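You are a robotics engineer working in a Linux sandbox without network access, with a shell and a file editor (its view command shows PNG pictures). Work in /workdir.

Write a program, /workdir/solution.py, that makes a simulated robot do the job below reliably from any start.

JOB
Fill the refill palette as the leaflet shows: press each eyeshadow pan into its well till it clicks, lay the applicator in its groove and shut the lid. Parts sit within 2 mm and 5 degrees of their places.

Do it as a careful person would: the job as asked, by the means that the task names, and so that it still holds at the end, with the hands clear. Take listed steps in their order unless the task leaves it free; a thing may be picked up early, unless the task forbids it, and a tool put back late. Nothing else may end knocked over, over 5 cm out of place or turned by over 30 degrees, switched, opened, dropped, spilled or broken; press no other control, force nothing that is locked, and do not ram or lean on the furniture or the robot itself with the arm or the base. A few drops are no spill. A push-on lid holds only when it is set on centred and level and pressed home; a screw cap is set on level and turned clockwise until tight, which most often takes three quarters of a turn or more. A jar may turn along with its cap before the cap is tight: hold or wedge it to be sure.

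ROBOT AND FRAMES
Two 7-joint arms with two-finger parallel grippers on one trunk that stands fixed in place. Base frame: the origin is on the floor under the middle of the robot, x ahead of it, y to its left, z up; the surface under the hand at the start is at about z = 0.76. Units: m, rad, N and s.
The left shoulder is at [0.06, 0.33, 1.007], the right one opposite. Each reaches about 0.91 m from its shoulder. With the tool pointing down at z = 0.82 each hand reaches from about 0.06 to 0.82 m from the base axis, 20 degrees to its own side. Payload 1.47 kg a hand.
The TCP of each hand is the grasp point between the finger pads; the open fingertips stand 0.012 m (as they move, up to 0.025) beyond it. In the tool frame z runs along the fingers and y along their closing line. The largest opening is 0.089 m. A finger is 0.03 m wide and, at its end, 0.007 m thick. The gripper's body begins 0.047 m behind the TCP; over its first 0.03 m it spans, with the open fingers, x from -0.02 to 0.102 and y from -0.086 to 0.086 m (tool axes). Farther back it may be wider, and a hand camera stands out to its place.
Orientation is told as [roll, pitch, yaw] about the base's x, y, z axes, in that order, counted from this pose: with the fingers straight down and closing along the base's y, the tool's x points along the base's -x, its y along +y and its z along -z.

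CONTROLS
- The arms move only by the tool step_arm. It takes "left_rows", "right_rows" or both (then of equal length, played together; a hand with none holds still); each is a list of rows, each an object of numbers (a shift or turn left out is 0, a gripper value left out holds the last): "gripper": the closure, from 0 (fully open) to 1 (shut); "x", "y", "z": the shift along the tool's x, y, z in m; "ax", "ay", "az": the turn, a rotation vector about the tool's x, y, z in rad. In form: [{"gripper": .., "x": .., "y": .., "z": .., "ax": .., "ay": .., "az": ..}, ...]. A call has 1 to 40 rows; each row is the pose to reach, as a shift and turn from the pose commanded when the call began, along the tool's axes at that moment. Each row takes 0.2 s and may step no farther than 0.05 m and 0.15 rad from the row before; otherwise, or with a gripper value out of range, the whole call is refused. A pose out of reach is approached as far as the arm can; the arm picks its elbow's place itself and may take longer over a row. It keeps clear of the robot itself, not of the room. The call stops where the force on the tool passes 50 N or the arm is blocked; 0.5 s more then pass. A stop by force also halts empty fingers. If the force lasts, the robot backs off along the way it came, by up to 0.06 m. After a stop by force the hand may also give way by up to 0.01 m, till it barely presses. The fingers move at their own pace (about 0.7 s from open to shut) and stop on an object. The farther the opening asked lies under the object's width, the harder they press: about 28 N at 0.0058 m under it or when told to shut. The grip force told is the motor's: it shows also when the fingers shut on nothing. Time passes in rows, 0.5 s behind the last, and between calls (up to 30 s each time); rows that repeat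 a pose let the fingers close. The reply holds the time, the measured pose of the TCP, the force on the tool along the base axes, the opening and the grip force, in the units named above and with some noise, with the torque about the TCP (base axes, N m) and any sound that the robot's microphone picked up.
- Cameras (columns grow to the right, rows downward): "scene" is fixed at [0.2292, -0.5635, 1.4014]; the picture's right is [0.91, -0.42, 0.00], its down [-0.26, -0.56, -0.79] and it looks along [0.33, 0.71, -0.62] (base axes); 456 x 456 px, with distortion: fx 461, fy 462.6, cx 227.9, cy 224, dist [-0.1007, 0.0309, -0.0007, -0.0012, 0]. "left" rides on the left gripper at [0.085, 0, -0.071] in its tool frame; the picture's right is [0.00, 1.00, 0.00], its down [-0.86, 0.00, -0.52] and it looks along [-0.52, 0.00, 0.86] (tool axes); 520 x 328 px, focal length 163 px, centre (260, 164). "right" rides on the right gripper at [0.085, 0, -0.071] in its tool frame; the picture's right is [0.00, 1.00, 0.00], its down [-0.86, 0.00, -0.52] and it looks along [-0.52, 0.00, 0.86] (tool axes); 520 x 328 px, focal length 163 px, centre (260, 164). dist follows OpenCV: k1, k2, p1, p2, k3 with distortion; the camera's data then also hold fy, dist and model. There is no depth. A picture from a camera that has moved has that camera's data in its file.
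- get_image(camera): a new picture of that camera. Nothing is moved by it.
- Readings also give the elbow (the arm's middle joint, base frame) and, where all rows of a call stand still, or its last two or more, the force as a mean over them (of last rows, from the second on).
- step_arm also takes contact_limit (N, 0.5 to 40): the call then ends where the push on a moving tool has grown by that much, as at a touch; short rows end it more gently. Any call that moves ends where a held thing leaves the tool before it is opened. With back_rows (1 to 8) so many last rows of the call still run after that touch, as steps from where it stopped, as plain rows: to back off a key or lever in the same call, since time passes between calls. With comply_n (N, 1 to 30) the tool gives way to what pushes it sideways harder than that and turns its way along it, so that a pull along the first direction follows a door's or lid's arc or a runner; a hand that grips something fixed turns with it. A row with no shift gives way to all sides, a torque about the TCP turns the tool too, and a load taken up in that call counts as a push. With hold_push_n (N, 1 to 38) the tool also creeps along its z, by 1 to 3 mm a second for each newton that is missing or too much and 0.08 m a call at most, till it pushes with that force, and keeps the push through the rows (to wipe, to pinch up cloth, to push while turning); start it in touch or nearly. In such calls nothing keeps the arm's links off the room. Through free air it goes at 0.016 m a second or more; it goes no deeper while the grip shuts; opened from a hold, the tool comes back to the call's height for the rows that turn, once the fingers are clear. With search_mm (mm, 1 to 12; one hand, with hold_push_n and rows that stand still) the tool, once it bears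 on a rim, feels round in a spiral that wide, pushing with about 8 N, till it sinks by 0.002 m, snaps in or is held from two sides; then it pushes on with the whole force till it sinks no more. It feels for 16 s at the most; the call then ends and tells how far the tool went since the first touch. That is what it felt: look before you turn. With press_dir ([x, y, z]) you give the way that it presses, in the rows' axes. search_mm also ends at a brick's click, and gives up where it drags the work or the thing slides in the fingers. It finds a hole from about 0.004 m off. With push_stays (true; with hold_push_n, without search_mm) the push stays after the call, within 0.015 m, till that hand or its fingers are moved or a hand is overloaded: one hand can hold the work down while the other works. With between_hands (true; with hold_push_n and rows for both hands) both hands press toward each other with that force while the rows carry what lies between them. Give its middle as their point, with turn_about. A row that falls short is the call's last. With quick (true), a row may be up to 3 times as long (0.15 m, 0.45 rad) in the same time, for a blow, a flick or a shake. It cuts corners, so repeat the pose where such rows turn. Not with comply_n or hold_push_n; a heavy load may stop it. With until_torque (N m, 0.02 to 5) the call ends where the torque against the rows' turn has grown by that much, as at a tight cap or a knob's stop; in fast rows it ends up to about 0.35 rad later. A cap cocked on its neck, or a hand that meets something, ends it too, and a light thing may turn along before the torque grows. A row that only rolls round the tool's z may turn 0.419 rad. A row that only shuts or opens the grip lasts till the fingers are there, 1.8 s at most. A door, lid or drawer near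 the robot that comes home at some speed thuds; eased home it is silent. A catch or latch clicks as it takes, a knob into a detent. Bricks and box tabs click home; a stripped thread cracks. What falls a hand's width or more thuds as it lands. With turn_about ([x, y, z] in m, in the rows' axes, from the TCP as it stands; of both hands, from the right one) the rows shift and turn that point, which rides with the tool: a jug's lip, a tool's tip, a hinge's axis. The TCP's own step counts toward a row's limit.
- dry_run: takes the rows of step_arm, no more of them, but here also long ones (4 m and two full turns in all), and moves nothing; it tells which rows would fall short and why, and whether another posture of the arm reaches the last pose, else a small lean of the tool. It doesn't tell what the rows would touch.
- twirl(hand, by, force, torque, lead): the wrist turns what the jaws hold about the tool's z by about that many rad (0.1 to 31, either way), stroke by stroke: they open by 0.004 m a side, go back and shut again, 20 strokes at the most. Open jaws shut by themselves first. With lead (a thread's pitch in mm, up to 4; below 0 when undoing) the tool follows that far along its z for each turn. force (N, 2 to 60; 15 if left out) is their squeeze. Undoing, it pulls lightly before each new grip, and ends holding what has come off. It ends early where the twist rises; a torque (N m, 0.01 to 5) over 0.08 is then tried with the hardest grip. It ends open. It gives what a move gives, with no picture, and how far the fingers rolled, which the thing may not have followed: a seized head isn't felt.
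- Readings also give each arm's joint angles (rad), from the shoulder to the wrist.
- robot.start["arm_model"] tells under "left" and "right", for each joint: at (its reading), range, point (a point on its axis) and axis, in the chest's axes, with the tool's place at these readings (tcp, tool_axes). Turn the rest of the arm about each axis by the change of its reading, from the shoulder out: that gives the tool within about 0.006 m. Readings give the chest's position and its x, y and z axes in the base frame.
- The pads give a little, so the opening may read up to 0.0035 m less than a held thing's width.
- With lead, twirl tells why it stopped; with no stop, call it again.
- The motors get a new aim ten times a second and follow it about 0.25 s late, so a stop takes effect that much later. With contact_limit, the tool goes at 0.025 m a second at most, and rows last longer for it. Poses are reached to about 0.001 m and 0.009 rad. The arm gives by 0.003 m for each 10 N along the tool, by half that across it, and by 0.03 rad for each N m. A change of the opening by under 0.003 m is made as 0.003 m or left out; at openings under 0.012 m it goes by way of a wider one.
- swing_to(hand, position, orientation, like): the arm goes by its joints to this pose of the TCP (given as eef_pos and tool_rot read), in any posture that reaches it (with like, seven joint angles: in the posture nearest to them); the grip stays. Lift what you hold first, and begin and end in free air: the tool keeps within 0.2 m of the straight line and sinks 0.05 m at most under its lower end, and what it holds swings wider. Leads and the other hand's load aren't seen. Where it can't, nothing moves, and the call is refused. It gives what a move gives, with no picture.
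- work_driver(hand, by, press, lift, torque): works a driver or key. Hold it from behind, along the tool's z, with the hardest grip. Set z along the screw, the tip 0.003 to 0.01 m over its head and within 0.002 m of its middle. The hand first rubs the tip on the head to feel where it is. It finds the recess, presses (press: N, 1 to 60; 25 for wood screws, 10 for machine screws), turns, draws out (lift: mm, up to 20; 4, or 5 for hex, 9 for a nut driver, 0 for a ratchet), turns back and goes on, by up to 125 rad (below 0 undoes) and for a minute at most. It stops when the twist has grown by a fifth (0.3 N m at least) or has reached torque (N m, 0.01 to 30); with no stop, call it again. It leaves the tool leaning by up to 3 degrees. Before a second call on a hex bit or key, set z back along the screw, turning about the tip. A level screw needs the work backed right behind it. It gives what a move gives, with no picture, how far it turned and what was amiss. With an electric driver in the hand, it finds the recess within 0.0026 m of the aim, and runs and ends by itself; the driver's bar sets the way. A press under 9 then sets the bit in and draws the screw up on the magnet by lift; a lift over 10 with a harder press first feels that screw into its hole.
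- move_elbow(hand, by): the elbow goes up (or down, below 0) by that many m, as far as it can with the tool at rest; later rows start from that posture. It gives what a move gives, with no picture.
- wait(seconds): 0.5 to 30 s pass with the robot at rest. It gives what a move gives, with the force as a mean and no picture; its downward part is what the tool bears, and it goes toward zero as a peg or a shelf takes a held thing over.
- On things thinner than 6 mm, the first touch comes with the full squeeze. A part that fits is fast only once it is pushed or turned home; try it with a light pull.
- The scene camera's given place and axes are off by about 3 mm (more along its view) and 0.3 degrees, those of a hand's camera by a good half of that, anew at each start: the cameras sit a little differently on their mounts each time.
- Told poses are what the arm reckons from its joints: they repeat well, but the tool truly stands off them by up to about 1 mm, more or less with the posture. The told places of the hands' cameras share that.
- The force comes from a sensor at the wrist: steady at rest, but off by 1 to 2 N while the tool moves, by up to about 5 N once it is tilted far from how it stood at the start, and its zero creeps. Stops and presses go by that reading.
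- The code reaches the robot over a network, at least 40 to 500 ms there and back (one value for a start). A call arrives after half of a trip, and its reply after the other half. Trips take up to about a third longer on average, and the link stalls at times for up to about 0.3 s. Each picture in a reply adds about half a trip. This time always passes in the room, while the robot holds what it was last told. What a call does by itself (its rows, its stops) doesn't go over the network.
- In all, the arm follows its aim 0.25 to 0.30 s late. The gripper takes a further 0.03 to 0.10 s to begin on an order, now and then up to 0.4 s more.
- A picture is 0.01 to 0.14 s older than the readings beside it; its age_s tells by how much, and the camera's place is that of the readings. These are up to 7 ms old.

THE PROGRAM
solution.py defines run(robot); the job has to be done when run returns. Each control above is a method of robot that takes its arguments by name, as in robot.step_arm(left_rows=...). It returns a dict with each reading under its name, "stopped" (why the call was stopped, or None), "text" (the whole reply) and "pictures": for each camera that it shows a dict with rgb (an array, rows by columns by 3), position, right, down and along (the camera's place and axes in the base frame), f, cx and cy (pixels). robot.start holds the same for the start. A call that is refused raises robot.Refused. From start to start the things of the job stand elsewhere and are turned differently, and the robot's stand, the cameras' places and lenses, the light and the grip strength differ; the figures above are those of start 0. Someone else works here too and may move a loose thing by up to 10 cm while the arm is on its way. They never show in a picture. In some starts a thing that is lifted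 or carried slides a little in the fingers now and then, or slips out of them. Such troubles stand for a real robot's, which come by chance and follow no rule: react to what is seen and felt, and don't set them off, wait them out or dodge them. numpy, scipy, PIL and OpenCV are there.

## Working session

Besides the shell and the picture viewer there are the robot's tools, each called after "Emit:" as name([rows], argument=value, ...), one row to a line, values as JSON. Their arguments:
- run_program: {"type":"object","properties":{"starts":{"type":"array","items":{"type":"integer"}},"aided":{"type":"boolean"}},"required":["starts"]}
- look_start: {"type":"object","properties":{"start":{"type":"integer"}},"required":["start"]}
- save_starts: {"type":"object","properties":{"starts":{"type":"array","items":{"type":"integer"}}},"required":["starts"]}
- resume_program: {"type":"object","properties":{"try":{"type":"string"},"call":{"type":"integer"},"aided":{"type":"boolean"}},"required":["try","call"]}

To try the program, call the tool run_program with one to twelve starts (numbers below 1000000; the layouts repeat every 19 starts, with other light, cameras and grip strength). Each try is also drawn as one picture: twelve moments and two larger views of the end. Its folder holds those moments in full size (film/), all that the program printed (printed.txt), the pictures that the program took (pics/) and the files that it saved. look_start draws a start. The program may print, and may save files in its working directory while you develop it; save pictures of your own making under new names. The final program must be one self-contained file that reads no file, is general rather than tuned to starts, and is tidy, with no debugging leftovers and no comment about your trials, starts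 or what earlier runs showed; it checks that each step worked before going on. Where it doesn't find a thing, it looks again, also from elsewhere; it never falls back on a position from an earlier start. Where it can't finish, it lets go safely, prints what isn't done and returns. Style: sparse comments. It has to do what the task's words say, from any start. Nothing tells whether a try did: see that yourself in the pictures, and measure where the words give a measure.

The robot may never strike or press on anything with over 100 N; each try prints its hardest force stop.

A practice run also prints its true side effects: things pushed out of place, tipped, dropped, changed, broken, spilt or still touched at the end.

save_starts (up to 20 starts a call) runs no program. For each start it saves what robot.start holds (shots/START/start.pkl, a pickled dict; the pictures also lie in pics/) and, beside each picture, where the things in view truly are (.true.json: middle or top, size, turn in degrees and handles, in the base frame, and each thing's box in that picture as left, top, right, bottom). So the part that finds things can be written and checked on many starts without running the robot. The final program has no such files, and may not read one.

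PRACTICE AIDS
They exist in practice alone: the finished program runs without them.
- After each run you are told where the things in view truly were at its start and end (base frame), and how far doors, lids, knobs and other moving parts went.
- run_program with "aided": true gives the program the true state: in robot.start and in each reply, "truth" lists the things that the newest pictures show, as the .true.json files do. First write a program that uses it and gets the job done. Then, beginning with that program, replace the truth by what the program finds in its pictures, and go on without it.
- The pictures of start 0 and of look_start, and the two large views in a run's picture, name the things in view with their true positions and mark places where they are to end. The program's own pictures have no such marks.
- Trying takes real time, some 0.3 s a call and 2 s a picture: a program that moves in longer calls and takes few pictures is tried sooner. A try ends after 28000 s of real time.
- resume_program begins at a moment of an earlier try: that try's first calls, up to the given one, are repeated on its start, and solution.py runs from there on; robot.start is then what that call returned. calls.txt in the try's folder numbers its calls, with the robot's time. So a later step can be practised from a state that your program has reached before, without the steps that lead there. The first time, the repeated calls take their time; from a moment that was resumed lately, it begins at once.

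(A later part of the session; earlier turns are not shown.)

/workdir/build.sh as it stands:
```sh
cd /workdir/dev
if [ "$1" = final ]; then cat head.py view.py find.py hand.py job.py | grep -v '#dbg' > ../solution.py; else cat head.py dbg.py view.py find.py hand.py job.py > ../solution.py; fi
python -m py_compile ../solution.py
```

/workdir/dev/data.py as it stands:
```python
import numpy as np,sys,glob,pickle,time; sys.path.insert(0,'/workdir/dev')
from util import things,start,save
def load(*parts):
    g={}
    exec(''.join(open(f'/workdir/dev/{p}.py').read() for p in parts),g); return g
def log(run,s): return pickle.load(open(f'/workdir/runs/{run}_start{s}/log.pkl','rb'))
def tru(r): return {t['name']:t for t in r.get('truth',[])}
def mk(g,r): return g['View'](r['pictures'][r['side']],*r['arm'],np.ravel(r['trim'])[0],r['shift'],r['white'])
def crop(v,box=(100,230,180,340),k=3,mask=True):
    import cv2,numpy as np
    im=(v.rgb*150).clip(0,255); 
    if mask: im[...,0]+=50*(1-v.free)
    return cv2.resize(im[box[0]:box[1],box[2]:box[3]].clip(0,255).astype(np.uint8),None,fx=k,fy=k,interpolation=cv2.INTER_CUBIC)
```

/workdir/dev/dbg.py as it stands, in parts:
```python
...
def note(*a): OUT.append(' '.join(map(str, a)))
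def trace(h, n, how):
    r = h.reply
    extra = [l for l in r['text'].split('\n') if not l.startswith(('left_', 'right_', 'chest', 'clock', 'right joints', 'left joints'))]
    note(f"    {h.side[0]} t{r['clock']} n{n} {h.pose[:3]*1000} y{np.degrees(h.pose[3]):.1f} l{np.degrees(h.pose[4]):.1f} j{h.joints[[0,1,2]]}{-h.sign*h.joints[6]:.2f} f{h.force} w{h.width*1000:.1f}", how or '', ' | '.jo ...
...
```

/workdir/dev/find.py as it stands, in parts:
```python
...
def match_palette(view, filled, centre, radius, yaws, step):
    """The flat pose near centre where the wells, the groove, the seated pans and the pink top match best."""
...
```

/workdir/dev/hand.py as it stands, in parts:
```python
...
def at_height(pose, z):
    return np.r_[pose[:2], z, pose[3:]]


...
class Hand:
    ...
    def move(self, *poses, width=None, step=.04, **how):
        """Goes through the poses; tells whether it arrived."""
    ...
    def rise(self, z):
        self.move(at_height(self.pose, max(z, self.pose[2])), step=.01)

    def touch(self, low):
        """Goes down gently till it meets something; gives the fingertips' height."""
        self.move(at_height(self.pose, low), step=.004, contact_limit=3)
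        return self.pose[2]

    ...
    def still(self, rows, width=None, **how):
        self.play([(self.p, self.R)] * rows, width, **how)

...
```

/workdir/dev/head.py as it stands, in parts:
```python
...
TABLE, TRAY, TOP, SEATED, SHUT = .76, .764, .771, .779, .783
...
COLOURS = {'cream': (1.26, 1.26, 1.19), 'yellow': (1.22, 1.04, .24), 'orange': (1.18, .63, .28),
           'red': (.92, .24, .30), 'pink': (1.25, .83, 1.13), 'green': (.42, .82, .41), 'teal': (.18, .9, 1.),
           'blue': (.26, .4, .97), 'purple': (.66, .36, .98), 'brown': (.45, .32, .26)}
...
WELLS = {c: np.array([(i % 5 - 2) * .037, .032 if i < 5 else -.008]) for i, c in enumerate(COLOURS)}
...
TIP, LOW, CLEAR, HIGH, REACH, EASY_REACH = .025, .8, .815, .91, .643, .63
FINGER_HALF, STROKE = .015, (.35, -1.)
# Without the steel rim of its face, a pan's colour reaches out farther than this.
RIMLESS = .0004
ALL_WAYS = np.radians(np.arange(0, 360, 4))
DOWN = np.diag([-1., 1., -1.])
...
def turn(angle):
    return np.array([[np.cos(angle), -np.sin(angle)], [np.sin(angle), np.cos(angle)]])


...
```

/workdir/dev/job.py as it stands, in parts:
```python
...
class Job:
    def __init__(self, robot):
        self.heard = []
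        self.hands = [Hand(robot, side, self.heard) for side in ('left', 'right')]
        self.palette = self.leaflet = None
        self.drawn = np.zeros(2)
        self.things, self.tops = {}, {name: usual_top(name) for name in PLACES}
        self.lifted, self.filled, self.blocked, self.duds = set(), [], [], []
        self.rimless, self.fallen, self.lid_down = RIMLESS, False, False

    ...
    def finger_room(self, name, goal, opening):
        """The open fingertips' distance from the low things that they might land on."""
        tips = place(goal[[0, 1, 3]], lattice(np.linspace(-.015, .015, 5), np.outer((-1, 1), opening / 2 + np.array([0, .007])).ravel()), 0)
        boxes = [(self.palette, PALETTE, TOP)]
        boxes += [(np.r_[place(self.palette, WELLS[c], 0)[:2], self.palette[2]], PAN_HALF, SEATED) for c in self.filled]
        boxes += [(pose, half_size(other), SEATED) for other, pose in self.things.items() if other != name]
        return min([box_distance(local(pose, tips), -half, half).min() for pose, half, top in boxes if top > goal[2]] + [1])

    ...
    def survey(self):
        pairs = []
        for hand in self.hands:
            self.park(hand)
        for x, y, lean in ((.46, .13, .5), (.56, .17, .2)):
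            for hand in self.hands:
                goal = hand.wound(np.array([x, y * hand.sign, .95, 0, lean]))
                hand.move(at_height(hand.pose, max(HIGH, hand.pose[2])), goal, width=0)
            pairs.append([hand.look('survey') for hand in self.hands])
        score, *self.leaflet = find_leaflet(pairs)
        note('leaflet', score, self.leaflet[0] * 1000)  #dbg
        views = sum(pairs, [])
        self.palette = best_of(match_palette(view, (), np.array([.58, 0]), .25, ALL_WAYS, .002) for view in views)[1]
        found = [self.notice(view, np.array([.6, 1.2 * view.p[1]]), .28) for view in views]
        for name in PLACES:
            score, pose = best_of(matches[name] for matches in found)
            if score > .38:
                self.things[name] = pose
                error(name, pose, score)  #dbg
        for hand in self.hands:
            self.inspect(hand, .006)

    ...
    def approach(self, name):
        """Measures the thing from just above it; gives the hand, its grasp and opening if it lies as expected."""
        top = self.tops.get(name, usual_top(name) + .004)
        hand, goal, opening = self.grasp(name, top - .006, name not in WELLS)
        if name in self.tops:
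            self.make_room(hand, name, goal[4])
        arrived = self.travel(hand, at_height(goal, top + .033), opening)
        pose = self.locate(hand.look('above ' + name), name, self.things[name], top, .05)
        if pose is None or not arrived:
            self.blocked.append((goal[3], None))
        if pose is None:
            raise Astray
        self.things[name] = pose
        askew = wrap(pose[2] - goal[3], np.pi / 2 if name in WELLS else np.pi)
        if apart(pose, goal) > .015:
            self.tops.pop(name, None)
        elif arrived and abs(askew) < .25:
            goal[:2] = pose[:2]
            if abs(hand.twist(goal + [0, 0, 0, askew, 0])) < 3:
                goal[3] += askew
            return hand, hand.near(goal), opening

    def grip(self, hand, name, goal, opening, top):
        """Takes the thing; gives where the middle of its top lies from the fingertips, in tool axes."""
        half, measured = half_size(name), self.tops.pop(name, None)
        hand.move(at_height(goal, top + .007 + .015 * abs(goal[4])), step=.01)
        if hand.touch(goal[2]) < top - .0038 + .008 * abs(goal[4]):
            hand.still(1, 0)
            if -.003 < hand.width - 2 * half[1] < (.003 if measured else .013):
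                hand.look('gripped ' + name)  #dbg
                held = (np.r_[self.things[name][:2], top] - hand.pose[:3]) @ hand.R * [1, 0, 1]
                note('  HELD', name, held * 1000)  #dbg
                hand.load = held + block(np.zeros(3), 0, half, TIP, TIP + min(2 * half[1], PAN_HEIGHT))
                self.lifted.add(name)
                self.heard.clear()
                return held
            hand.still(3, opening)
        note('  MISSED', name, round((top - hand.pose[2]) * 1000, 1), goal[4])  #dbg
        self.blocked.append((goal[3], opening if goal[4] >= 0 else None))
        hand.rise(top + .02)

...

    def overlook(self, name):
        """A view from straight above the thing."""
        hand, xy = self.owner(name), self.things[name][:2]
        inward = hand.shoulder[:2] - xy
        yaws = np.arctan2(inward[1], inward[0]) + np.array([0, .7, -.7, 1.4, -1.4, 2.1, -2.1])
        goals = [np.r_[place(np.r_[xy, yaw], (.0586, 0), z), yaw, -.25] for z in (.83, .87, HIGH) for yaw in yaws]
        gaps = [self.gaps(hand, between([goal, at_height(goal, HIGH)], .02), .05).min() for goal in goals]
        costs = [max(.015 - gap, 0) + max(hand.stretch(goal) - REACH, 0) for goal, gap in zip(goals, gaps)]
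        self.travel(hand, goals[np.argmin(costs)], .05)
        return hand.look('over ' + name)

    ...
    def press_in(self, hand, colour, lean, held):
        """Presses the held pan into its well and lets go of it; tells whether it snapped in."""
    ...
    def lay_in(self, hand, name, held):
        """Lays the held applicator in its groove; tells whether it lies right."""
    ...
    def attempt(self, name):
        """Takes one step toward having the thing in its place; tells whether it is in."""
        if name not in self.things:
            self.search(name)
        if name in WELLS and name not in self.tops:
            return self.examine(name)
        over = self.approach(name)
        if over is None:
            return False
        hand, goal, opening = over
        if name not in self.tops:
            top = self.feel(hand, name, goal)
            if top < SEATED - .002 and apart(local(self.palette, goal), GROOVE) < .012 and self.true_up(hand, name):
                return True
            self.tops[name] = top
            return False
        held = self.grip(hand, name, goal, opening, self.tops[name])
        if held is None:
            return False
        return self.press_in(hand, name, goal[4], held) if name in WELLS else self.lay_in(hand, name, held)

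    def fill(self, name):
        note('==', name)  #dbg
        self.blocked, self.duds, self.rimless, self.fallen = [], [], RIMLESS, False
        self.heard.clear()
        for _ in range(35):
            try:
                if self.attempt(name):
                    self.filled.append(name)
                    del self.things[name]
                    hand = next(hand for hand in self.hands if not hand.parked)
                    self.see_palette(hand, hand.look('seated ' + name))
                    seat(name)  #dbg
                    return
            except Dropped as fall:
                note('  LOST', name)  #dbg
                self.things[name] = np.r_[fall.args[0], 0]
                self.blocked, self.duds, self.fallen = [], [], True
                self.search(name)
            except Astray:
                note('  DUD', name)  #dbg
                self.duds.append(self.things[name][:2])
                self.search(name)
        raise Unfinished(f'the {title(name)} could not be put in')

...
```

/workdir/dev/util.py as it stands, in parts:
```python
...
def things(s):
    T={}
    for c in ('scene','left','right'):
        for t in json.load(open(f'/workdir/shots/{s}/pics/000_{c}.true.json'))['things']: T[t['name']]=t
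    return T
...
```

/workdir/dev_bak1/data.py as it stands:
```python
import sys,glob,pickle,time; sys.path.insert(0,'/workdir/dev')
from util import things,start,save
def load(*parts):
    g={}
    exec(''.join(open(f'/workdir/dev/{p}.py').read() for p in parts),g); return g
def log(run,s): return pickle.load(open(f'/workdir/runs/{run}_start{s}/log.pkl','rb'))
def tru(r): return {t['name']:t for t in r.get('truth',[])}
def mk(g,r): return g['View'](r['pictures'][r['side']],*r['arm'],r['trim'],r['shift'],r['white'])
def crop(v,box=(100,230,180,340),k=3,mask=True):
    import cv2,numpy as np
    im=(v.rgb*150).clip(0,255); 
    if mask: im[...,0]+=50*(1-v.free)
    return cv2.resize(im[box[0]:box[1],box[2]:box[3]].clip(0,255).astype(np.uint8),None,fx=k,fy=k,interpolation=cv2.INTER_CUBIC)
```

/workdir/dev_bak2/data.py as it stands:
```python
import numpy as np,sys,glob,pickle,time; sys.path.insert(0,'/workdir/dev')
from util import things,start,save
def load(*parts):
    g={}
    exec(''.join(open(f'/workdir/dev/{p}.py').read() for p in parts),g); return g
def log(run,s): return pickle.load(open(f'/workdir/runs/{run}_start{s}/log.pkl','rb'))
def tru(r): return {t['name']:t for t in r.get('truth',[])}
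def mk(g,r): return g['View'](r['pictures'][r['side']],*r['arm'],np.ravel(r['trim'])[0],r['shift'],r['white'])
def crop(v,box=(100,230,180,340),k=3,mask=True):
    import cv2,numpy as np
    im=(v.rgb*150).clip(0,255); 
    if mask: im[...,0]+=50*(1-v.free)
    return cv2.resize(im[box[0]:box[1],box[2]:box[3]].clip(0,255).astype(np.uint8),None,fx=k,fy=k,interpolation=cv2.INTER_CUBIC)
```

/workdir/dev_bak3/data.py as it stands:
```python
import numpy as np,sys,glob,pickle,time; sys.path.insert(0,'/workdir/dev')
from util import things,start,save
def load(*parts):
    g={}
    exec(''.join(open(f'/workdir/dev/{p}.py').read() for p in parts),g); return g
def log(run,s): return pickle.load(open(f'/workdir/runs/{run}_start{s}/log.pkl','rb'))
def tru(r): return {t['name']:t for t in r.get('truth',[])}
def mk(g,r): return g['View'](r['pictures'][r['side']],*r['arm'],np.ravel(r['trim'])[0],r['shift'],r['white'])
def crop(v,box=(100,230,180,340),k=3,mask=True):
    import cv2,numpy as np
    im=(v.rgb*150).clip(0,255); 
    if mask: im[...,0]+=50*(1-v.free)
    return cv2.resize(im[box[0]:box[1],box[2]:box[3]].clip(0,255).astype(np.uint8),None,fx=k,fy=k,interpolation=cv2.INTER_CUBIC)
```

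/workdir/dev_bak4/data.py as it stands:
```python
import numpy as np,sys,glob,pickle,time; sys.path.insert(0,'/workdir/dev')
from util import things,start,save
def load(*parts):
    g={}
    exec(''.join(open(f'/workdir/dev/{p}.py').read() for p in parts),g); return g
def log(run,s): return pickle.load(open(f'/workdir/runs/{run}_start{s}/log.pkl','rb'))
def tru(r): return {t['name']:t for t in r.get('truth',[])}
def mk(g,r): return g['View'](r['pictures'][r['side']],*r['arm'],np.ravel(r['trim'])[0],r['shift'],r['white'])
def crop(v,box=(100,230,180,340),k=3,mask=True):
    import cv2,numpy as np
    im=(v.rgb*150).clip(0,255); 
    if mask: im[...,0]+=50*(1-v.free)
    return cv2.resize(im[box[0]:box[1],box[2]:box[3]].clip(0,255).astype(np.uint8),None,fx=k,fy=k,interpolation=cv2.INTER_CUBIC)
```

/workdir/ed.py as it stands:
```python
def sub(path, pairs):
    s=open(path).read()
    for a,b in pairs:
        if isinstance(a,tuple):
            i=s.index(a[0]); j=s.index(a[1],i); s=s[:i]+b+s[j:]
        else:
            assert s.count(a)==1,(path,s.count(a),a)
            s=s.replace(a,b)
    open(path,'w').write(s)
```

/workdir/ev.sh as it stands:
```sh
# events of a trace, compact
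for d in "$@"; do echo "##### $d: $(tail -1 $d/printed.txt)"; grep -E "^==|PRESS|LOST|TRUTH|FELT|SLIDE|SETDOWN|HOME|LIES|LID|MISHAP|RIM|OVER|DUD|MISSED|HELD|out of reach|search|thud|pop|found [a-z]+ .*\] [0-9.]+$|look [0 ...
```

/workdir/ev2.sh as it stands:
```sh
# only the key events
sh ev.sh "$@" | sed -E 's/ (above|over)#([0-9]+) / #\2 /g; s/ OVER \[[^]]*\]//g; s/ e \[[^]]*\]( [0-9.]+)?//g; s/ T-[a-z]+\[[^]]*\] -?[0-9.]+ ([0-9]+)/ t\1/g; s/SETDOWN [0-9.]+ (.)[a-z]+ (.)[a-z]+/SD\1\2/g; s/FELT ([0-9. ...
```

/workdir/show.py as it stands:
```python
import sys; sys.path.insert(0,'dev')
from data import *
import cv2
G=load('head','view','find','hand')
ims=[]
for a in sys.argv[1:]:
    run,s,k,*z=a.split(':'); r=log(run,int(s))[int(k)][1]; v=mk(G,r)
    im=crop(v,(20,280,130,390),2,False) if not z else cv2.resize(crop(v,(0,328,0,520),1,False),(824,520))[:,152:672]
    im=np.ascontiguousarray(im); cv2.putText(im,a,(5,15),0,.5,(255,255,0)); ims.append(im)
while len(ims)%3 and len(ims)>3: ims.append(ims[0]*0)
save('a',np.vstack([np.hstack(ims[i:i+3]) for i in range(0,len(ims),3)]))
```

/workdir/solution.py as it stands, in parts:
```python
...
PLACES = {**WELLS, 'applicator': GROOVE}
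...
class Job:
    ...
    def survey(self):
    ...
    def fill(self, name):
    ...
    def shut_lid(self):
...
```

```bash
cd /workdir && python show.py 024:42:33 024:42:37 024:42:38 024:55:133 024:56:130 024:56:131; awk '/look 33 /,/look 39 /' runs/024_start42/trace.txt | cut -c1-170 | grep -v TRUTH; awk '/look 130 /,/look 132 /' runs/024_start56/trace.txt | cut -c1-170
```

```text
  look 33 over orange side 3.7
  found orange [ 610.1 -197.2   10. ] err [1.1 2.8 3. ] OVER [np.float64(1.13), np.float64(0.96), np.float64(0.52)]
    r t380.3 n23 [ 611.  -198.2  820.9] y-260.2 l0.0 j[ 0.4  0.5 -0.2]1.57 f[0.7 0.7 0.1] w0.0  
    r t383.8 n16 [ 611.2 -197.3  772.1] y-260.2 l0.0 j[ 0.4  0.5 -0.2]1.55 f[0.6 1.  0.4] w0.0 {'contact_limit': 3} stopped in row 15 (right hand): the force on the tool 
  FELT orange 772.6 [0.76, 0.773]
    r t385.1 n3 [ 610.8 -198.   782.2] y-260.2 l-0.2 j[ 0.4  0.5 -0.2]1.56 f[0.3 0.7 0.1] w0.0  
  RIM orange 0.0 1.0 0
    r t386.1 n2 [ 610.1 -197.3  806.1] y-260.2 l0.0 j[ 0.4  0.5 -0.2]1.56 f[ 0.5  0.7 -0.1] w38.0  
  look 34 above orange side 3.8
  found orange [ 609.4 -199.1    6.9] err [ 0.4  0.9 -0.1] 0.78
    r t387.8 n4 [ 608.9 -198.4  779.4] y-263.1 l0.3 j[ 0.4  0.5 -0.2]1.59 f[ 0.4  1.  -0.1] w38.0  
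    r t389.5 n5 [ 609.8 -198.8  770.1] y-263.1 l0.3 j[ 0.4  0.5 -0.2]1.59 f[0.5 1.  0.1] w38.0 {'contact_limit': 3} stopped in row 5 (right hand): the force on the tool c
  MISSED orange 2.9 0.0
    r t390.9 n4 [ 609.2 -199.   793. ] y-263.1 l0.3 j[ 0.4  0.5 -0.2]1.60 f[ 0.4  0.8 -0.2] w38.0  
    r t396.2 n23 [ 553.3 -212.2  829.8] y-166.6 l-14.5 j[ 0.3  0.1 -0.1]-0.02 f[0.3 0.7 0.3] w50.0  
  look 35 over orange side 3.8
  found orange [ 610.2 -198.    10. ] err [1.2 2.  3. ] OVER [np.float64(1.15), np.float64(0.97), np.float64(0.53)]
    r t401.7 n23 [ 609.5 -198.6  819.6] y-259.8 l-0.0 j[ 0.4  0.5 -0.2]1.57 f[ 0.4  0.6 -0.1] w0.0  
    r t405.3 n16 [ 610.3 -198.   772.1] y-259.8 l-0.0 j[ 0.4  0.5 -0.1]1.56 f[0.5 0.7 0.3] w0.0 {'contact_limit': 3} stopped in row 15 (right hand): the force on the tool
  FELT orange 772.6 [0.76, 0.773]
    r t406.5 n3 [ 609.8 -198.2  782.1] y-259.8 l-0.0 j[ 0.4  0.5 -0.1]1.56 f[0.4 0.6 0. ] w0.0  
  RIM orange -0.02 1.0 0
    r t411.8 n23 [ 610.4 -198.   805.5] y-170.3 l0.2 j[0.2 0.5 0. ]0.08 f[ 0.5  0.5 -0.2] w38.0  
  look 36 above orange side 3.8
  found orange [ 610.3 -198.4    8. ] err [0.3 1.6 1. ] 0.8
    r t413.5 n4 [ 610.  -198.2  780.9] y-172.0 l0.1 j[0.2 0.5 0. ]0.11 f[0.4 0.6 0. ] w38.0  
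    r t415.1 n5 [ 610.4 -198.3  770.1] y-172.0 l0.1 j[0.2 0.5 0. ]0.11 f[0.4 0.9 0.5] w38.0 {'contact_limit': 3} stopped in row 5 (right hand): the force on the tool chan
  MISSED orange 2.9 0.0
    r t416.5 n4 [ 610.3 -198.2  793.4] y-172.0 l0.1 j[0.2 0.5 0. ]0.11 f[ 0.4  0.8 -0.3] w38.0  
    r t417.9 n4 [ 553.  -212.6  829.3] y-166.8 l-14.5 j[0.2 0.1 0. ]0.02 f[0.1 0.9 0.1] w50.0  
  look 37 over orange side 3.8
  found orange [ 611.1 -197.3   10. ] err [1.1 2.7 3. ] OVER [np.float64(1.13), np.float64(0.97), np.float64(0.51)]
    r t423.5 n23 [ 610.7 -196.5  819.8] y-259.7 l-17.0 j[ 0.4  0.5 -0. ]1.94 f[ 0.8  0.6 -0.2] w0.0  
    r t426.9 n16 [ 611.6 -195.9  775.3] y-259.7 l-16.7 j[ 0.4  0.6 -0. ]1.97 f[0.8 0.6 0.6] w0.0 {'contact_limit': 3} stopped in row 14 (right hand): the force on the too
  FELT orange 771.3 [0.76, 0.773]
    r t428.2 n3 [ 611.4 -196.3  785.1] y-259.7 l-16.7 j[ 0.4  0.6 -0. ]1.97 f[ 1.   0.4 -0.3] w0.0  
    r t429.4 n2 [ 610.9 -197.   796.8] y-260.3 l-17.6 j[ 0.4  0.5 -0. ]1.97 f[ 0.6  0.4 -0.2] w46.0  
    r t430.6 n3 [ 612.  -197.9  783.2] y-259.8 l-16.9 j[ 0.4  0.6 -0. ]1.97 f[0.9 0.2 0.2] w46.0  
    r t432.2 n5 [ 611.1 -197.7  767. ] y-259.8 l-17.1 j[ 0.4  0.6 -0. ]1.97 f[0.6 0.2 0.1] w46.0 {'contact_limit': 3} 
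    r t437.8 n1 [ 612.5 -198.5  768.7] y-260.1 l-17.2 j[ 0.4  0.6 -0. ]1.98 f[ 0.7 -0.6  3.1] w30.8  
  look 38 gripped orange side 3.8
  HELD orange [-0.6  0.  -2.9]
    r t439.8 n6 [ 611.6 -197.5  813.2] y-259.8 l-17.0 j[ 0.4  0.5 -0. ]1.94 f[ 1.2  0.3 -2.2] w30.8  
  ROUTE 0.8 0
    r t445.0 n23 [ 501.5 -200.1  813.9] y-96.9 l-16.9 j[-0.4  0.1  0.6]-1.57 f[ 0.5  0.9 -2.2] w30.8  
    r t446.1 n2 [ 496.3 -199.6  814.8] y-90.4 l-17.1 j[-0.4  0.1  0.6]-1.68 f[ 0.3  1.1 -2.4] w30.8  
    r t449.3 n14 [ 495.9 -199.8  769.7] y-90.4 l-17.1 j[-0.4  0.3  0.6]-1.65 f[ 0.3  0.9 -0.9] w30.8 {'contact_limit': 3} stopped in row 13 (right hand): the force on the
  SETDOWN 769.7 False False
    r t450.6 n3 [ 495.9 -199.8  769.6] y-90.4 l-17.1 j[-0.4  0.3  0.6]-1.65 f[ 0.3  0.9 -0.3] w34.0  
    r t452.4 n6 [ 495.5 -200.   815.4] y-90.3 l-16.9 j[-0.4  0.1  0.6]-1.66 f[ 0.   1.2 -0.4] w34.0  
    r t457.0 n20 [ 439.4 -216.9  829.9] y-163.0 l-14.4 j[-0.6 -0.3  1. ]-0.45 f[0.3 0.8 0.2] w50.0  
  look 39 over orange side 3.8
  look 130 over brown side 0.4
  TRUTH brown eyeshadow pan [0.351, 0.198, 0.77] -> [0.351, 0.198, 0.766] 180.0 180 
  found brown [349.6 201.    0. ] err [-1.4  3.   0. ] OVER [np.float64(0.88), np.float64(0.73), np.float64(0.44)]
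    l t1508.3 n26 [349.5 199.6 820.2] y-90.0 l0.2 j[-0.8 -0.8  1.2]-1.33 f[-0.1  0.2  0.3] w0.0  
    l t1511.8 n16 [350.4 200.2 772.2] y-90.0 l0.1 j[-0.9 -0.7  1.4]-1.28 f[-0.4  0.4  1.3] w0.0 {'contact_limit': 3} stopped in row 14 (left hand): the force on the tool 
  FELT brown 772.7 [0.76, 0.773]
    l t1513.1 n3 [350.  200.2 782.4] y-90.0 l0.2 j[-0.8 -0.7  1.4]-1.29 f[-0.2  0.2  0.4] w0.0  
  RIM brown -0.11 0.87 180
    l t1516.3 n12 [379.7 420.1 950.1] y-51.4 l-0.2 j[-1.2 -0.7  0.8]-1.53 f[ 0.  -0.2  0.9] w0.0  
    l t1517.9 n0 [379.6 420.4 950. ] y-51.4 l-0.2 j[-0.6 -0.5  0.3]-1.84 f[-0.3 -0.1  0.6] w0.0 STRAIGHTEN 
    l t1520.7 n11 [348.8 199.9 806.7] y-89.9 l0.2 j[-0.2 -0.3  0.7]-1.73 f[-0.1  0.   0.4] w38.0  
  look 131 above brown side 0.4
  found brown [350.8 201.    0.2] err [-0.2  3.   0.2] 0.0
  DUD brown
    l t1527.2 n27 [337.8 200.5 922.1] y-253.6 l3.8 j[ 0.4 -0.5  0.1]0.82 f[-0.1  0.3 -0.2] w49.9  
    l t1531.0 n16 [329.  201.8 930.1] y-359.9 l5.7 j[ 0.8 -0.7 -0.2]2.48 f[0.  0.  0.4] w49.9  
  look 132 search brown side 0.4
```

View /workdir/v/a.png

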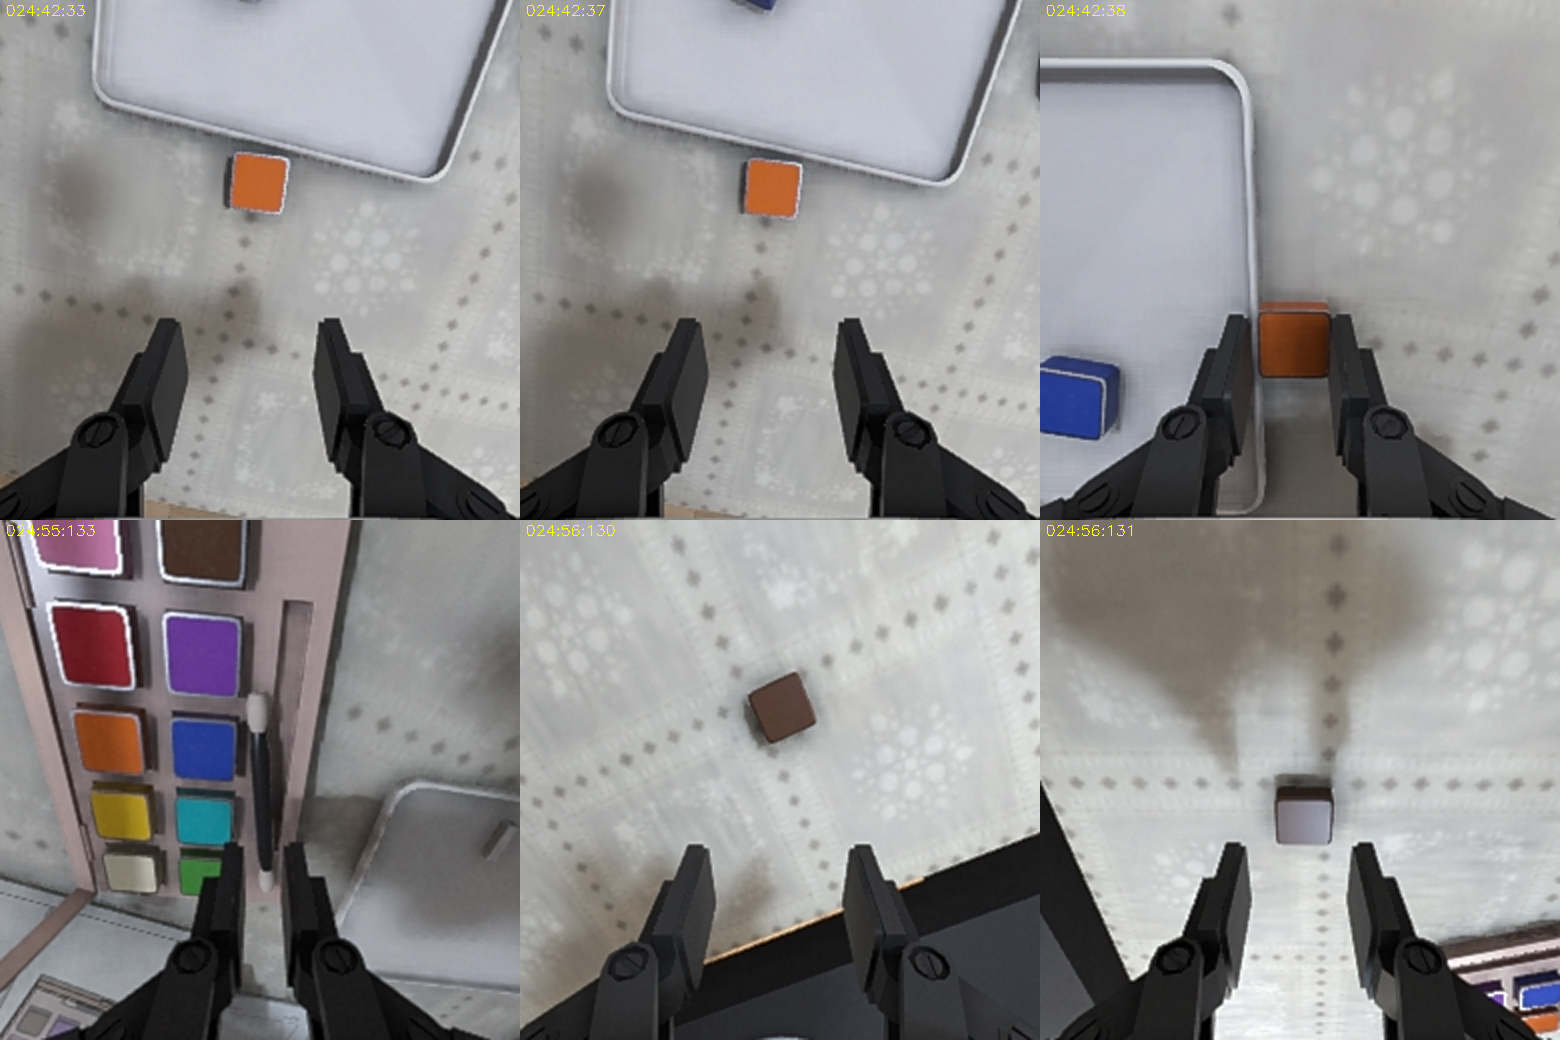

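```bash
cd /workdir && grep -h "RIM" runs/01[89]*/trace.txt runs/02*/trace.txt | awk '$5!="None"{k=$2 ($5>90?" inv":" up"); a[k]=a[k]" "$3} END{for(k in a) print k":"a[k]}' | sort | cut -c1-260; grep -h -B1 "look .* gripped" runs/01[6-9]*/trace.txt runs/02*/trace.txt | grep -oE " w[0-9.]+" | sort -V | uniq -c | paste -sd' ' | tr -s ' '; awk '/look 133 /,/look 135 /' runs/024_start55/trace.txt | cut -c1-150
```

```text
blue inv: 0.96
blue up: 0.38 0.35 0.16 0.17 0.28
brown inv: -0.07 -0.11 -0.15 -0.01 -0.11 -0.04 -0.05 0.06 -0.05 -0.07 -0.05 -0.04
brown up: -0.32 -0.65 -0.75 -0.81 -0.6
cream inv: 0.28 0.53 0.57 0.75 0.51 0.58 0.58 1.09 1.11 1.06 1.11 1.34 1.16 1.2 1.35
cream up: 0.12 0.19 0.2 0.16 0.15 0.18 0.3 0.13 0.1 0.27 0.23 0.18 0.09
green inv: 0.93 0.9 0.98 0.87 0.98
green up: -0.03 -0.11 -0.25 -0.25 -0.09
orange inv: 0.97 0.99 1.05
orange up: 0.14 0.11 0.06 -0.05 -0.03 0.05 -0.08 0.05 -0.01 -0.05 -0.01 -0.04 -0.05 -0.04 -0.02 -0.09 -0.01 -0.07 -0.01 -0.05 -0.02 0.0 -0.02 0.09 0.12 -0.01 -0.03 -0.04
pink inv: 1.18 1.2
pink up: 0.15 0.24 0.18 0.13 0.13
purple inv: 0.87 0.93
purple up: 0.35 0.36 0.2 0.26 0.24 0.26
red inv: 0.93
red up: 0.09 0.06 0.2 0.08 0.09 0.05
teal inv: 0.74 0.98 0.95
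teal up: 0.2 0.28 0.03 0.11 0.15 0.15 0.17
yellow inv: 1.0 0.9
yellow up: 0.21 0.15 0.15 0.09 0.27 0.12 0.1 0.26 0.09 0.06
 1 w8.4 2 w8.6 5 w8.7 17 w8.8 131 w27.9 140 w28.0 57 w28.1 2 w28.3 16 w28.4 3 w28.5 3 w28.6 1 w28.7 1 w28.8 1 w28.9 1 w29.2 2 w29.3 1 w29.6 2 w30.8
  look 133 above applicator side -1.3
  found applicator [557.2 112.5  26.7] err [-2.8 -1.5 -0.3] 0.55
    l t1540.0 n2 [557.3 112.6 821.1] y27.0 l0.3 j[0.1 0.4 0.4]2.13 f[-0.8  0.3  0.3] w0.0  
    l t1543.2 n16 [557.2 112.9 779.2] y27.0 l0.2 j[0.1 0.5 0.3]2.11 f[-0.1  0.5  1.4] w0.0 {'contact_limit': 3} stopped in row 13 (left hand): the for
  FELT applicator 779.7 [0.771, 0.78]
    l t1544.5 n3 [557.1 112.6 789.3] y27.0 l0.3 j[0.1 0.5 0.3]2.11 f[-0.2  0.5  0.5] w0.0  
    l t1545.7 n2 [557.2 112.4 812.7] y21.4 l-0.1 j[0.1 0.4 0.4]2.22 f[-0.3  0.7  0.3] w13.9  
  look 134 above applicator side -1.3
  found applicator [559.7 113.6  26.9] err [-0.3 -0.4 -0.1] 0.55
    l t1547.6 n4 [559.7 113.8 786.5] y26.9 l-0.2 j[0.1 0.5 0.3]2.12 f[-0.7  0.4  0.2] w13.9  
    l t1549.2 n5 [560.1 113.7 778.7] y26.9 l-0.2 j[0.1 0.5 0.3]2.11 f[-0.8  0.9  1.1] w13.6 {'contact_limit': 3} stopped in row 5 (left hand): the for
  MISSED applicator 1.0 0.0
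    l t1550.8 n4 [559.5 113.8 799.5] y26.9 l-0.1 j[0.1 0.4 0.4]2.12 f[0.  0.6 0.4] w13.9  
    l t1551.9 n2 [559.7 113.8 816.9] y26.9 l-0.1 j[0.1 0.4 0.4]2.13 f[-0.4  0.4  0.3] w24.1  
  look 135 above applicator side -1.3
```

```bash
cd /workdir && python - <<'EOF'
from ed import sub
sub('dev/head.py',[("""# Without the steel rim of its face, a pan's colour reaches out farther than this.
RIMLESS = .0004
""","""# Without the steel rim of its face, a pan's colour reaches out farther than this.
RIMLESS = {**dict.fromkeys(COLOURS, .0005), 'brown': -.0002}
""")])
sub('dev/job.py',[("self.rimless, self.fallen, self.lid_down = RIMLESS, False, False","self.rimless, self.fallen, self.lid_down = None, False, False"),
("[], [], RIMLESS, False","[], [], RIMLESS.get(name), False"),
("match_palette(view, (), np.array","match_palette(view, self.filled, np.array"),
("""        if pose is None:
            raise Astray
        self.things[name] = pose
        askew""","""        if pose is None:
            if self.fallen:
                # Glare on a pan that lies face down hides its colour.
                self.rimless = -np.inf
            raise Astray
        self.things[name] = pose
        askew"""),
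("""            if -.003 < hand.width - 2 * half[1] < (.003 if measured else .013):
""","""            # A low grip that is too wide has caught a tray's rim as well.
            if -.003 < hand.width - 2 * half[1] < (.0018 if measured or top < SEATED - .001 else .013):
"""),
("""    def overlook(self, name):""",'''    def roll(self, hand, name, goal):
        """Rolls the applicator sideways under a fingertip, away from what keeps the fingers from taking it."""
        way = np.r_[turn(goal[3])[:, 1], 0, 0, 0] * (-1) ** len(self.blocked)
        way = max(way, -way, key=lambda side: min(self.finger_room(name, goal + .008 * side, .014), .005))
        hand.move(at_height(goal + .002 * way, hand.pose[2]), width=0)
        hand.still(3, 0)
        z = hand.touch(TABLE + .003)
        hand.move(at_height(goal + .018 * way, z - .0003), step=.002, contact_limit=5)
        note('  ROLL', way[:2], round(z * 1000, 1))  #dbg
        hand.rise(CLEAR)

    def overlook(self, name):'''),
("""        if held is None:
            return False
        return self.press_in(hand, name, goal[4], held) if name in WELLS else self.lay_in(hand, name, held)
""","""        if held is not None:
            return self.press_in(hand, name, goal[4], held) if name in WELLS else self.lay_in(hand, name, held)
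        if name not in WELLS and name in self.lifted:
            self.roll(hand, name, goal)
        return False
""")])
EOF
grep -n "t1539\|t1540\|t1537\|t1538" runs/024_start55/trace.txt | cut -c1-100; grep -nE " 15(3[5-9]|40)\.[0-9]" runs/024_start55/calls.txt | cut -c1-140; head -3 runs/024_start55/calls.txt | cut -c1-200; grep -nE " 37[0-9]\.[0-9]" runs/024_start42/calls.txt | cut -c1-140;  grep -B3 "look 33 " runs/024_start42/trace.txt | cut -c1-100; cat dev/x1.py dev/x2.py
```

```text
973:    l t1538.4 n9 [562.5 114.7 816.1] y23.8 l-0.2 j[0.1 0.4 0.4]2.20 f[-0.5  0.6  0.4] w13.9  
976:    l t1540.0 n2 [557.3 112.6 821.1] y27.0 l0.3 j[0.1 0.4 0.4]2.13 f[-0.8  0.3  0.3] w0.0  
652:652 1538.4 s step_arm
653:653 1538.5 s get_image
654:654 1540.0 s step_arm
1 3.5 s step_arm
2 7.0 s step_arm
3 8.7 s swing_to
159:159 374.8 s step_arm
160:160 374.8 s get_image
  TRUTH orange eyeshadow pan [0.703, -0.23, 0.771] -> [0.609, -0.2, 0.766] -83.0 0 
  found orange [ 606.1 -197.4    0. ] err [-2.9  2.6 -7. ] 0.845815881609727
    r t374.8 n29 [ 549.6 -211.1  828.7] y-165.7 l-14.4 j[ 0.3  0.1 -0. ]-0.01 f[0.5 0.8 0.2] w50.0  
  look 33 over orange side 3.7

def run(robot):
    np.set_printoptions(precision=2, suppress=True, linewidth=200)
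    hands=[Hand(robot,s) for s in('left','right')]
    def show(h,tag):
        r=h.reply; print(tag,h.side[0],r['clock'],(h.pose[:3]*1000).round(),round(np.degrees(h.pose[3])),np.array(r[h.side+'_joint angles']),np.array(r[h.side+'_elbow']),'tw %.2f'%h.twist(h.pose),'REACH' if 'out of reach' in r['text'] else '')
    def go(h,x,y,z,yaw):
        h.move(h.wound(np.array([x,y*h.sign,z,yaw*h.sign,0]))); show(h,'go')
    for h in hands: show(h,'start'); go(h,.38,.42,.95,-.9)
    for h in hands:
        go(h,.55,.25,.95,0); go(h,.6,.0,.93,0); go(h,.52,.3,.98,0)
        q=np.array(h.reply[h.side+'_joint angles']); like=q.copy(); like[:3]=wrap(q[0]+np.pi),-q[1],wrap(q[2]+np.pi)
        try:
            h.read(robot.swing_to(hand=h.side,position=h.reply[h.side+'_eef_pos'],orientation=h.reply[h.side+'_tool_rot'],like=like.tolist())); show(h,'swung'); print(h.reply['text'][-300:])
        except robot.Refused as e: print('refused',e)
        for p in((.55,.25,.95,0),(.6,0,.93,0),(.64,-.06,.92,.2),(.64,-.06,.92,1.5),(.72,.25,.92,1.5),(.38,.42,.95,.9),(.38,.42,.95,-.9),(.64,-.06,.92,-1.5),(.64,-.06,.92,-3),(.45,.1,.92,-1),(.42,.3,.92,-1),(.64,-.06,.92,0),(.45,.45,.95,-.9)):
            go(h,*p)
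def run(robot):
    job = Job(robot); JOB.append(job)
    for h in job.hands: job.park(h)
    h = job.hands[0]
    first = True
    for x in (.31, .36, .42, .5):
        for y in (.1, .2, .3):
            out = []
            for yaw in np.radians(np.arange(0, 360, 45)):
                g = h.wound(np.array([x, y, .8, yaw, 0.]))
                poses = [h.pose + (g - h.pose) * k / 3 for k in (1, 2, 3)] + [np.r_[x, y, .768, g[3], .35], np.r_[x, y, .776, g[3], -.3], np.r_[x, y, .776, g[3], -1.]]
                rows = []
                for p, R in map(frame, poses):
                    row = np.r_[(p - h.p) @ h.R, Rotation.from_matrix(h.R.T @ R).as_rotvec()]
                    rows.append(dict(zip(('x', 'y', 'z', 'ax', 'ay', 'az'), row.tolist())))
                try: t = robot.dry_run(left_rows=rows)['text']
                except robot.Refused as e: t = 'REF ' + str(e)
                if first and 'short' in t and 'row 6' in t: print(t[:500]); first = False
                note(x, y, round(np.degrees(yaw)), t[:400])
                bad = re.findall(r'row (\d): ([^(;]*)', t)
                out.append(f"{np.degrees(yaw):.0f}:" + (','.join(a + b[:8].replace('joint ', 'j') for a, b in bad[:1]) or 'OK') + f"[{h.stretch(poses[3]):.2f},{h.stretch(poses[5]):.2f},{h.twist(poses[5]):.1f}]")
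            print(x, y, ' '.join(out))
    dump()
```

```bash
cd /workdir && cat > dev/x5.py <<'EOF'


_init, _attempt = Job.__init__, Job.attempt
def init(self, robot):
    if 'arm_model' not in robot.start:
        print('no arm model', list(robot.start)[:30])
    _init(self, robot)
def _work(self):
    self.filled = list(PLACES)[:NFILLED]
    name = list(PLACES)[NFILLED]
    self.lifted.add(name)
    self.survey()
    for n in self.filled: self.things.pop(n, None)
    self.tops.pop(name)
    self.first = True
    self.fill(name)
    if name == 'applicator': self.shut_lid()
def attempt(self, name):
    if self.first: self.fallen, self.first = True, False
    return _attempt(self, name)
Job.__init__, Job.work, Job.attempt = init, _work, attempt
EOF
sh build.sh && cat dev/x5.py >> solution.py && echo "NFILLED = 10" >> solution.py
```

```text
(no output)
```

Emit:
resume_program(try="024_start55", call=652, aided=true)

```text
start 55: the program ran to its end; ended at 1706 s after 84 calls; force stops 0; side effects: none; picture: runs/025_start55/film.png
truly, at the start (base frame, m): refill palette middle [0.55, 0.063, 0.765], turned -158.0 degrees; eyeshadow applicator middle [0.525, 0.264, 0.775], turned -76.0 degrees; cream eyeshadow pan middle [0.606, -0.141, 0.77], turned -89.0 degrees; yellow eyeshadow pan middle [0.563, 0.304, 0.77], turned -65.0 degrees; orange eyeshadow pan middle [0.55, -0.169, 0.77], turned -96.0 degrees; red eyeshadow pan middle [0.609, 0.341, 0.77], turned -86.0 degrees; pink eyeshadow pan middle [0.603, -0.196, 0.77], turned -82.0 degrees; green eyeshadow pan middle [0.608, -0.086, 0.77], turned -96.0 degrees; teal eyeshadow pan middle [0.622, 0.288, 0.77], turned -79.0 degrees; blue eyeshadow pan middle [0.553, -0.109,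 0.77], turned -103.0 degrees; purple eyeshadow pan middle [0.577, 0.246, 0.77], turned -86.0 degrees; brown eyeshadow pan middle [0.636, 0.235, 0.77], turned -72.0 degrees; right refill tray middle [0.558, -0.139, 0.765], turned -93.0 degrees; stopwatch lanyard middle [0.533, -0.339, 0.763]; refill palette lid middle [0.58, -0.011, 0.823], turned to 105.0 degrees (shut 0.0, open 105.0); knotted lanyard hank middle [0.568, -0.332, 0.767], turned -98.0 degrees
truly, at the end (base frame, m): refill palette middle [0.545, 0.07, 0.765], turned -161.0 degrees; eyeshadow applicator middle [0.531, 0.11, 0.77], turned -161.0 degrees; cream eyeshadow pan middle [0.625, 0.064, 0.773], turned 109.0 degrees; yellow eyeshadow pan middle [0.59, 0.052, 0.773], turned -71.0 degrees; orange eyeshadow pan middle [0.555, 0.04, 0.773], turned 19.0 degrees; red eyeshadow pan middle [0.52, 0.028, 0.773], turned 109.0 degrees; pink eyeshadow pan middle [0.486, 0.015, 0.773], turned 19.0 degrees; green eyeshadow pan middle [0.612, 0.102, 0.773], turned -161.0 degrees; teal eyeshadow pan middle [0.577, 0.09, 0.773], turned -161.0 degrees; blue eyeshadow pan middle [0.542, 0.077, 0.773], turned -70.0 degrees; purple eyeshadow pan middle [0.507, 0.065, 0.773], turned -71.0 degrees; brown eyeshadow pan middle [0.472, 0.053, 0.773], turned -160.0 degrees; stopwatch lanyard middle [0.524, -0.41, 0.762]; stopwatch lanyard middle [0.529, -0.402, 0.763]; whistle middle [0.539, -0.366, 0.769], turned -100.0 degrees; stopwatch lanyard middle [0.533, -0.339, 0.763]
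truly, parts that move: refill palette lid turns from 0 (shut) to 105 (open) degrees: 105 at the start, -0 to 105 on the way, -0 at the end
All pans and the applicator are in, and the lid is shut.
```

```bash
cd /workdir && grep -E "^==|LIES|NUDGE|SEAT|SLIDE|LOST|MISSED|FELT|ROLL|SUNK|TRUTH eye|HELD" runs/025_start55/trace.txt | paste -sd' ' | tr -s ' ' | cut -c1-1200; sh build.sh && cat dev/x5.py >> solution.py && echo "NFILLED = 2" >> solution.py
```

```text
== applicator FELT applicator 779.6 [0.771, 0.78] MISSED applicator 1.7 0.0 ROLL [-0.4 0.9] 779.0 TRUTH eyeshadow applicator [0.56, 0.114, 0.775] -> [0.557, 0.118, 0.775] -153.0 135 FELT applicator 779.6 [0.769, 0.782] MISSED applicator 1.9 0.0 ROLL [-0.5 0.9] 779.3 FELT applicator 779.8 [0.771, 0.78] HELD applicator [ 0.4 0. -5.7] SEAT applicator [ 0.2 -0.4] 0.77 180 LIES 0.3 0.1 SUNK 774.2 SEAT applicator [ 0.2 -0.4] 0.77 180 == lid
```

Emit:
resume_program(try="024_start42", call=159, aided=true)

```text
start 42: the program ran to its end; ended at 578 s after 88 calls; force stops 0; side effects: none; picture: runs/026_start42/film.png
truly, at the start (base frame, m): refill palette middle [0.699, 0.065, 0.765], turned -20.0 degrees; eyeshadow applicator middle [0.654, 0.277, 0.775], turned -88.0 degrees; cream eyeshadow pan middle [0.756, -0.199, 0.77], turned -85.0 degrees; yellow eyeshadow pan middle [0.699, 0.308, 0.77], turned -78.0 degrees; orange eyeshadow pan middle [0.703, -0.23, 0.77], turned -92.0 degrees; red eyeshadow pan middle [0.752, 0.335, 0.77], turned -99.0 degrees; pink eyeshadow pan middle [0.757, -0.254, 0.77], turned -78.0 degrees; green eyeshadow pan middle [0.755, -0.144, 0.77], turned -92.0 degrees; teal eyeshadow pan middle [0.754, 0.28, 0.77], turned -92.0 degrees; blue eyeshadow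 pan middle [0.701, -0.17, 0.77], turned -99.0 degrees; purple eyeshadow pan middle [0.701, 0.248, 0.77], turned -99.0 degrees; brown eyeshadow pan middle [0.755, 0.225, 0.77], turned -85.0 degrees; right refill tray middle [0.708, -0.2, 0.765], turned -89.0 degrees; stopwatch lanyard middle [0.683, -0.339, 0.763]; whistle middle [0.689, -0.366, 0.769], turned -100.0 degrees; knotted lanyard hank middle [0.718, -0.332, 0.767], turned -98.0 degrees
truly, at the end (base frame, m): refill palette middle [0.547, 0.065, 0.765], turned -20.0 degrees; eyeshadow applicator middle [0.654, 0.277, 0.775], turned -88.0 degrees; cream eyeshadow pan middle [0.488, 0.121, 0.773], turned 160.0 degrees; yellow eyeshadow pan middle [0.523, 0.108, 0.773], turned 160.0 degrees; orange eyeshadow pan middle [0.558, 0.095, 0.773], turned -20.0 degrees; red eyeshadow pan middle [0.752, 0.335, 0.77], turned -99.0 degrees; pink eyeshadow pan middle [0.76, -0.236, 0.77], turned -70.0 degrees; green eyeshadow pan middle [0.742, -0.127, 0.77], turned -84.0 degrees; teal eyeshadow pan middle [0.754, 0.28, 0.77], turned -92.0 degrees; blue eyeshadow pan middle [0.693, -0.16, 0.77], turned -91.0 degrees; purple eyeshadow pan middle [0.701, 0.248, 0.77], turned -99.0 degrees; brown eyeshadow pan middle [0.755, 0.225, 0.77], turned -85.0 degrees; stopwatch lanyard middle [0.674, -0.41, 0.762]; stopwatch lanyard middle [0.679, -0.403, 0.763]; refill palette lid middle [0.574, 0.141, 0.823], turned to 105.0 degrees (shut 0.0, open 105.0); whistle middle [0.689, -0.366, 0.769], turned -100.0 degrees
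truly, parts that move: refill palette lid turns from 0 (shut) to 105 (open) degrees: 105 at the start, 105 to 105 on the way, 105 at the end
All pans and the applicator are in, and the lid is shut.
```

```bash
cd /workdir && sh ev2.sh runs/026_* | cut -c1-1200
```

```text
##### runs/026_start42: All pans and the applicator are in, and the lid is shut.
 orange #6 F772.6(0.773) R-0.1/0 #7 MISSED 3.0 0.0 #8 F772.5(0.773) R-0.04/0 #9 MISSED 2.8 0.0 #10 F771.4(0.773) MISSED 3.4 -0.3 #11 t0 t0 t0 TRUTH right refill tray [0.708,-0.2,0.765] -> [0.704,-0.188,0.765] -80.0 0 F772.5(0.773) H SDFF #13 t0 F772.8(0.773) R-0.05/0 #14 H Pr-0.1 snap
```

```bash
cd /workdir && sh build.sh && cat > un.sh <<'EOF'
for d in "$@"; do echo "#### $d: $(tail -1 $d/printed.txt | cut -c1-100)"; grep -E "^==|PRESS|LOST|DUD|SLIDE|SETDOWN|HOME|LIES|LID|MISSED|FELT|search|thud|pop|RIM|ROLL|SUNK|out of reach" $d/trace.txt | sed -E "s/^ +[lr] t.*(search_mm|thud|pop|out of reach).*/<\1>/; s/<search_mm>/@/; s/PRESS [a-z]+ (.)[a-z]+ /\1/; s/ \['snap'\]//; s/ *look ([0-9]+) search [a-z]+ side.*/ s\1/; s/== (..).*/|\1/; s/ None//; s/(FELT|RIM|LOST|DUD|MISSED|HOME) [a-z]+/\1/; s/LID (0\.....)[0-9]*/\1/" | paste -sd' ' | tr -s ' ' | cut -c1-1200; done
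EOF
```

```text
(no output)
```

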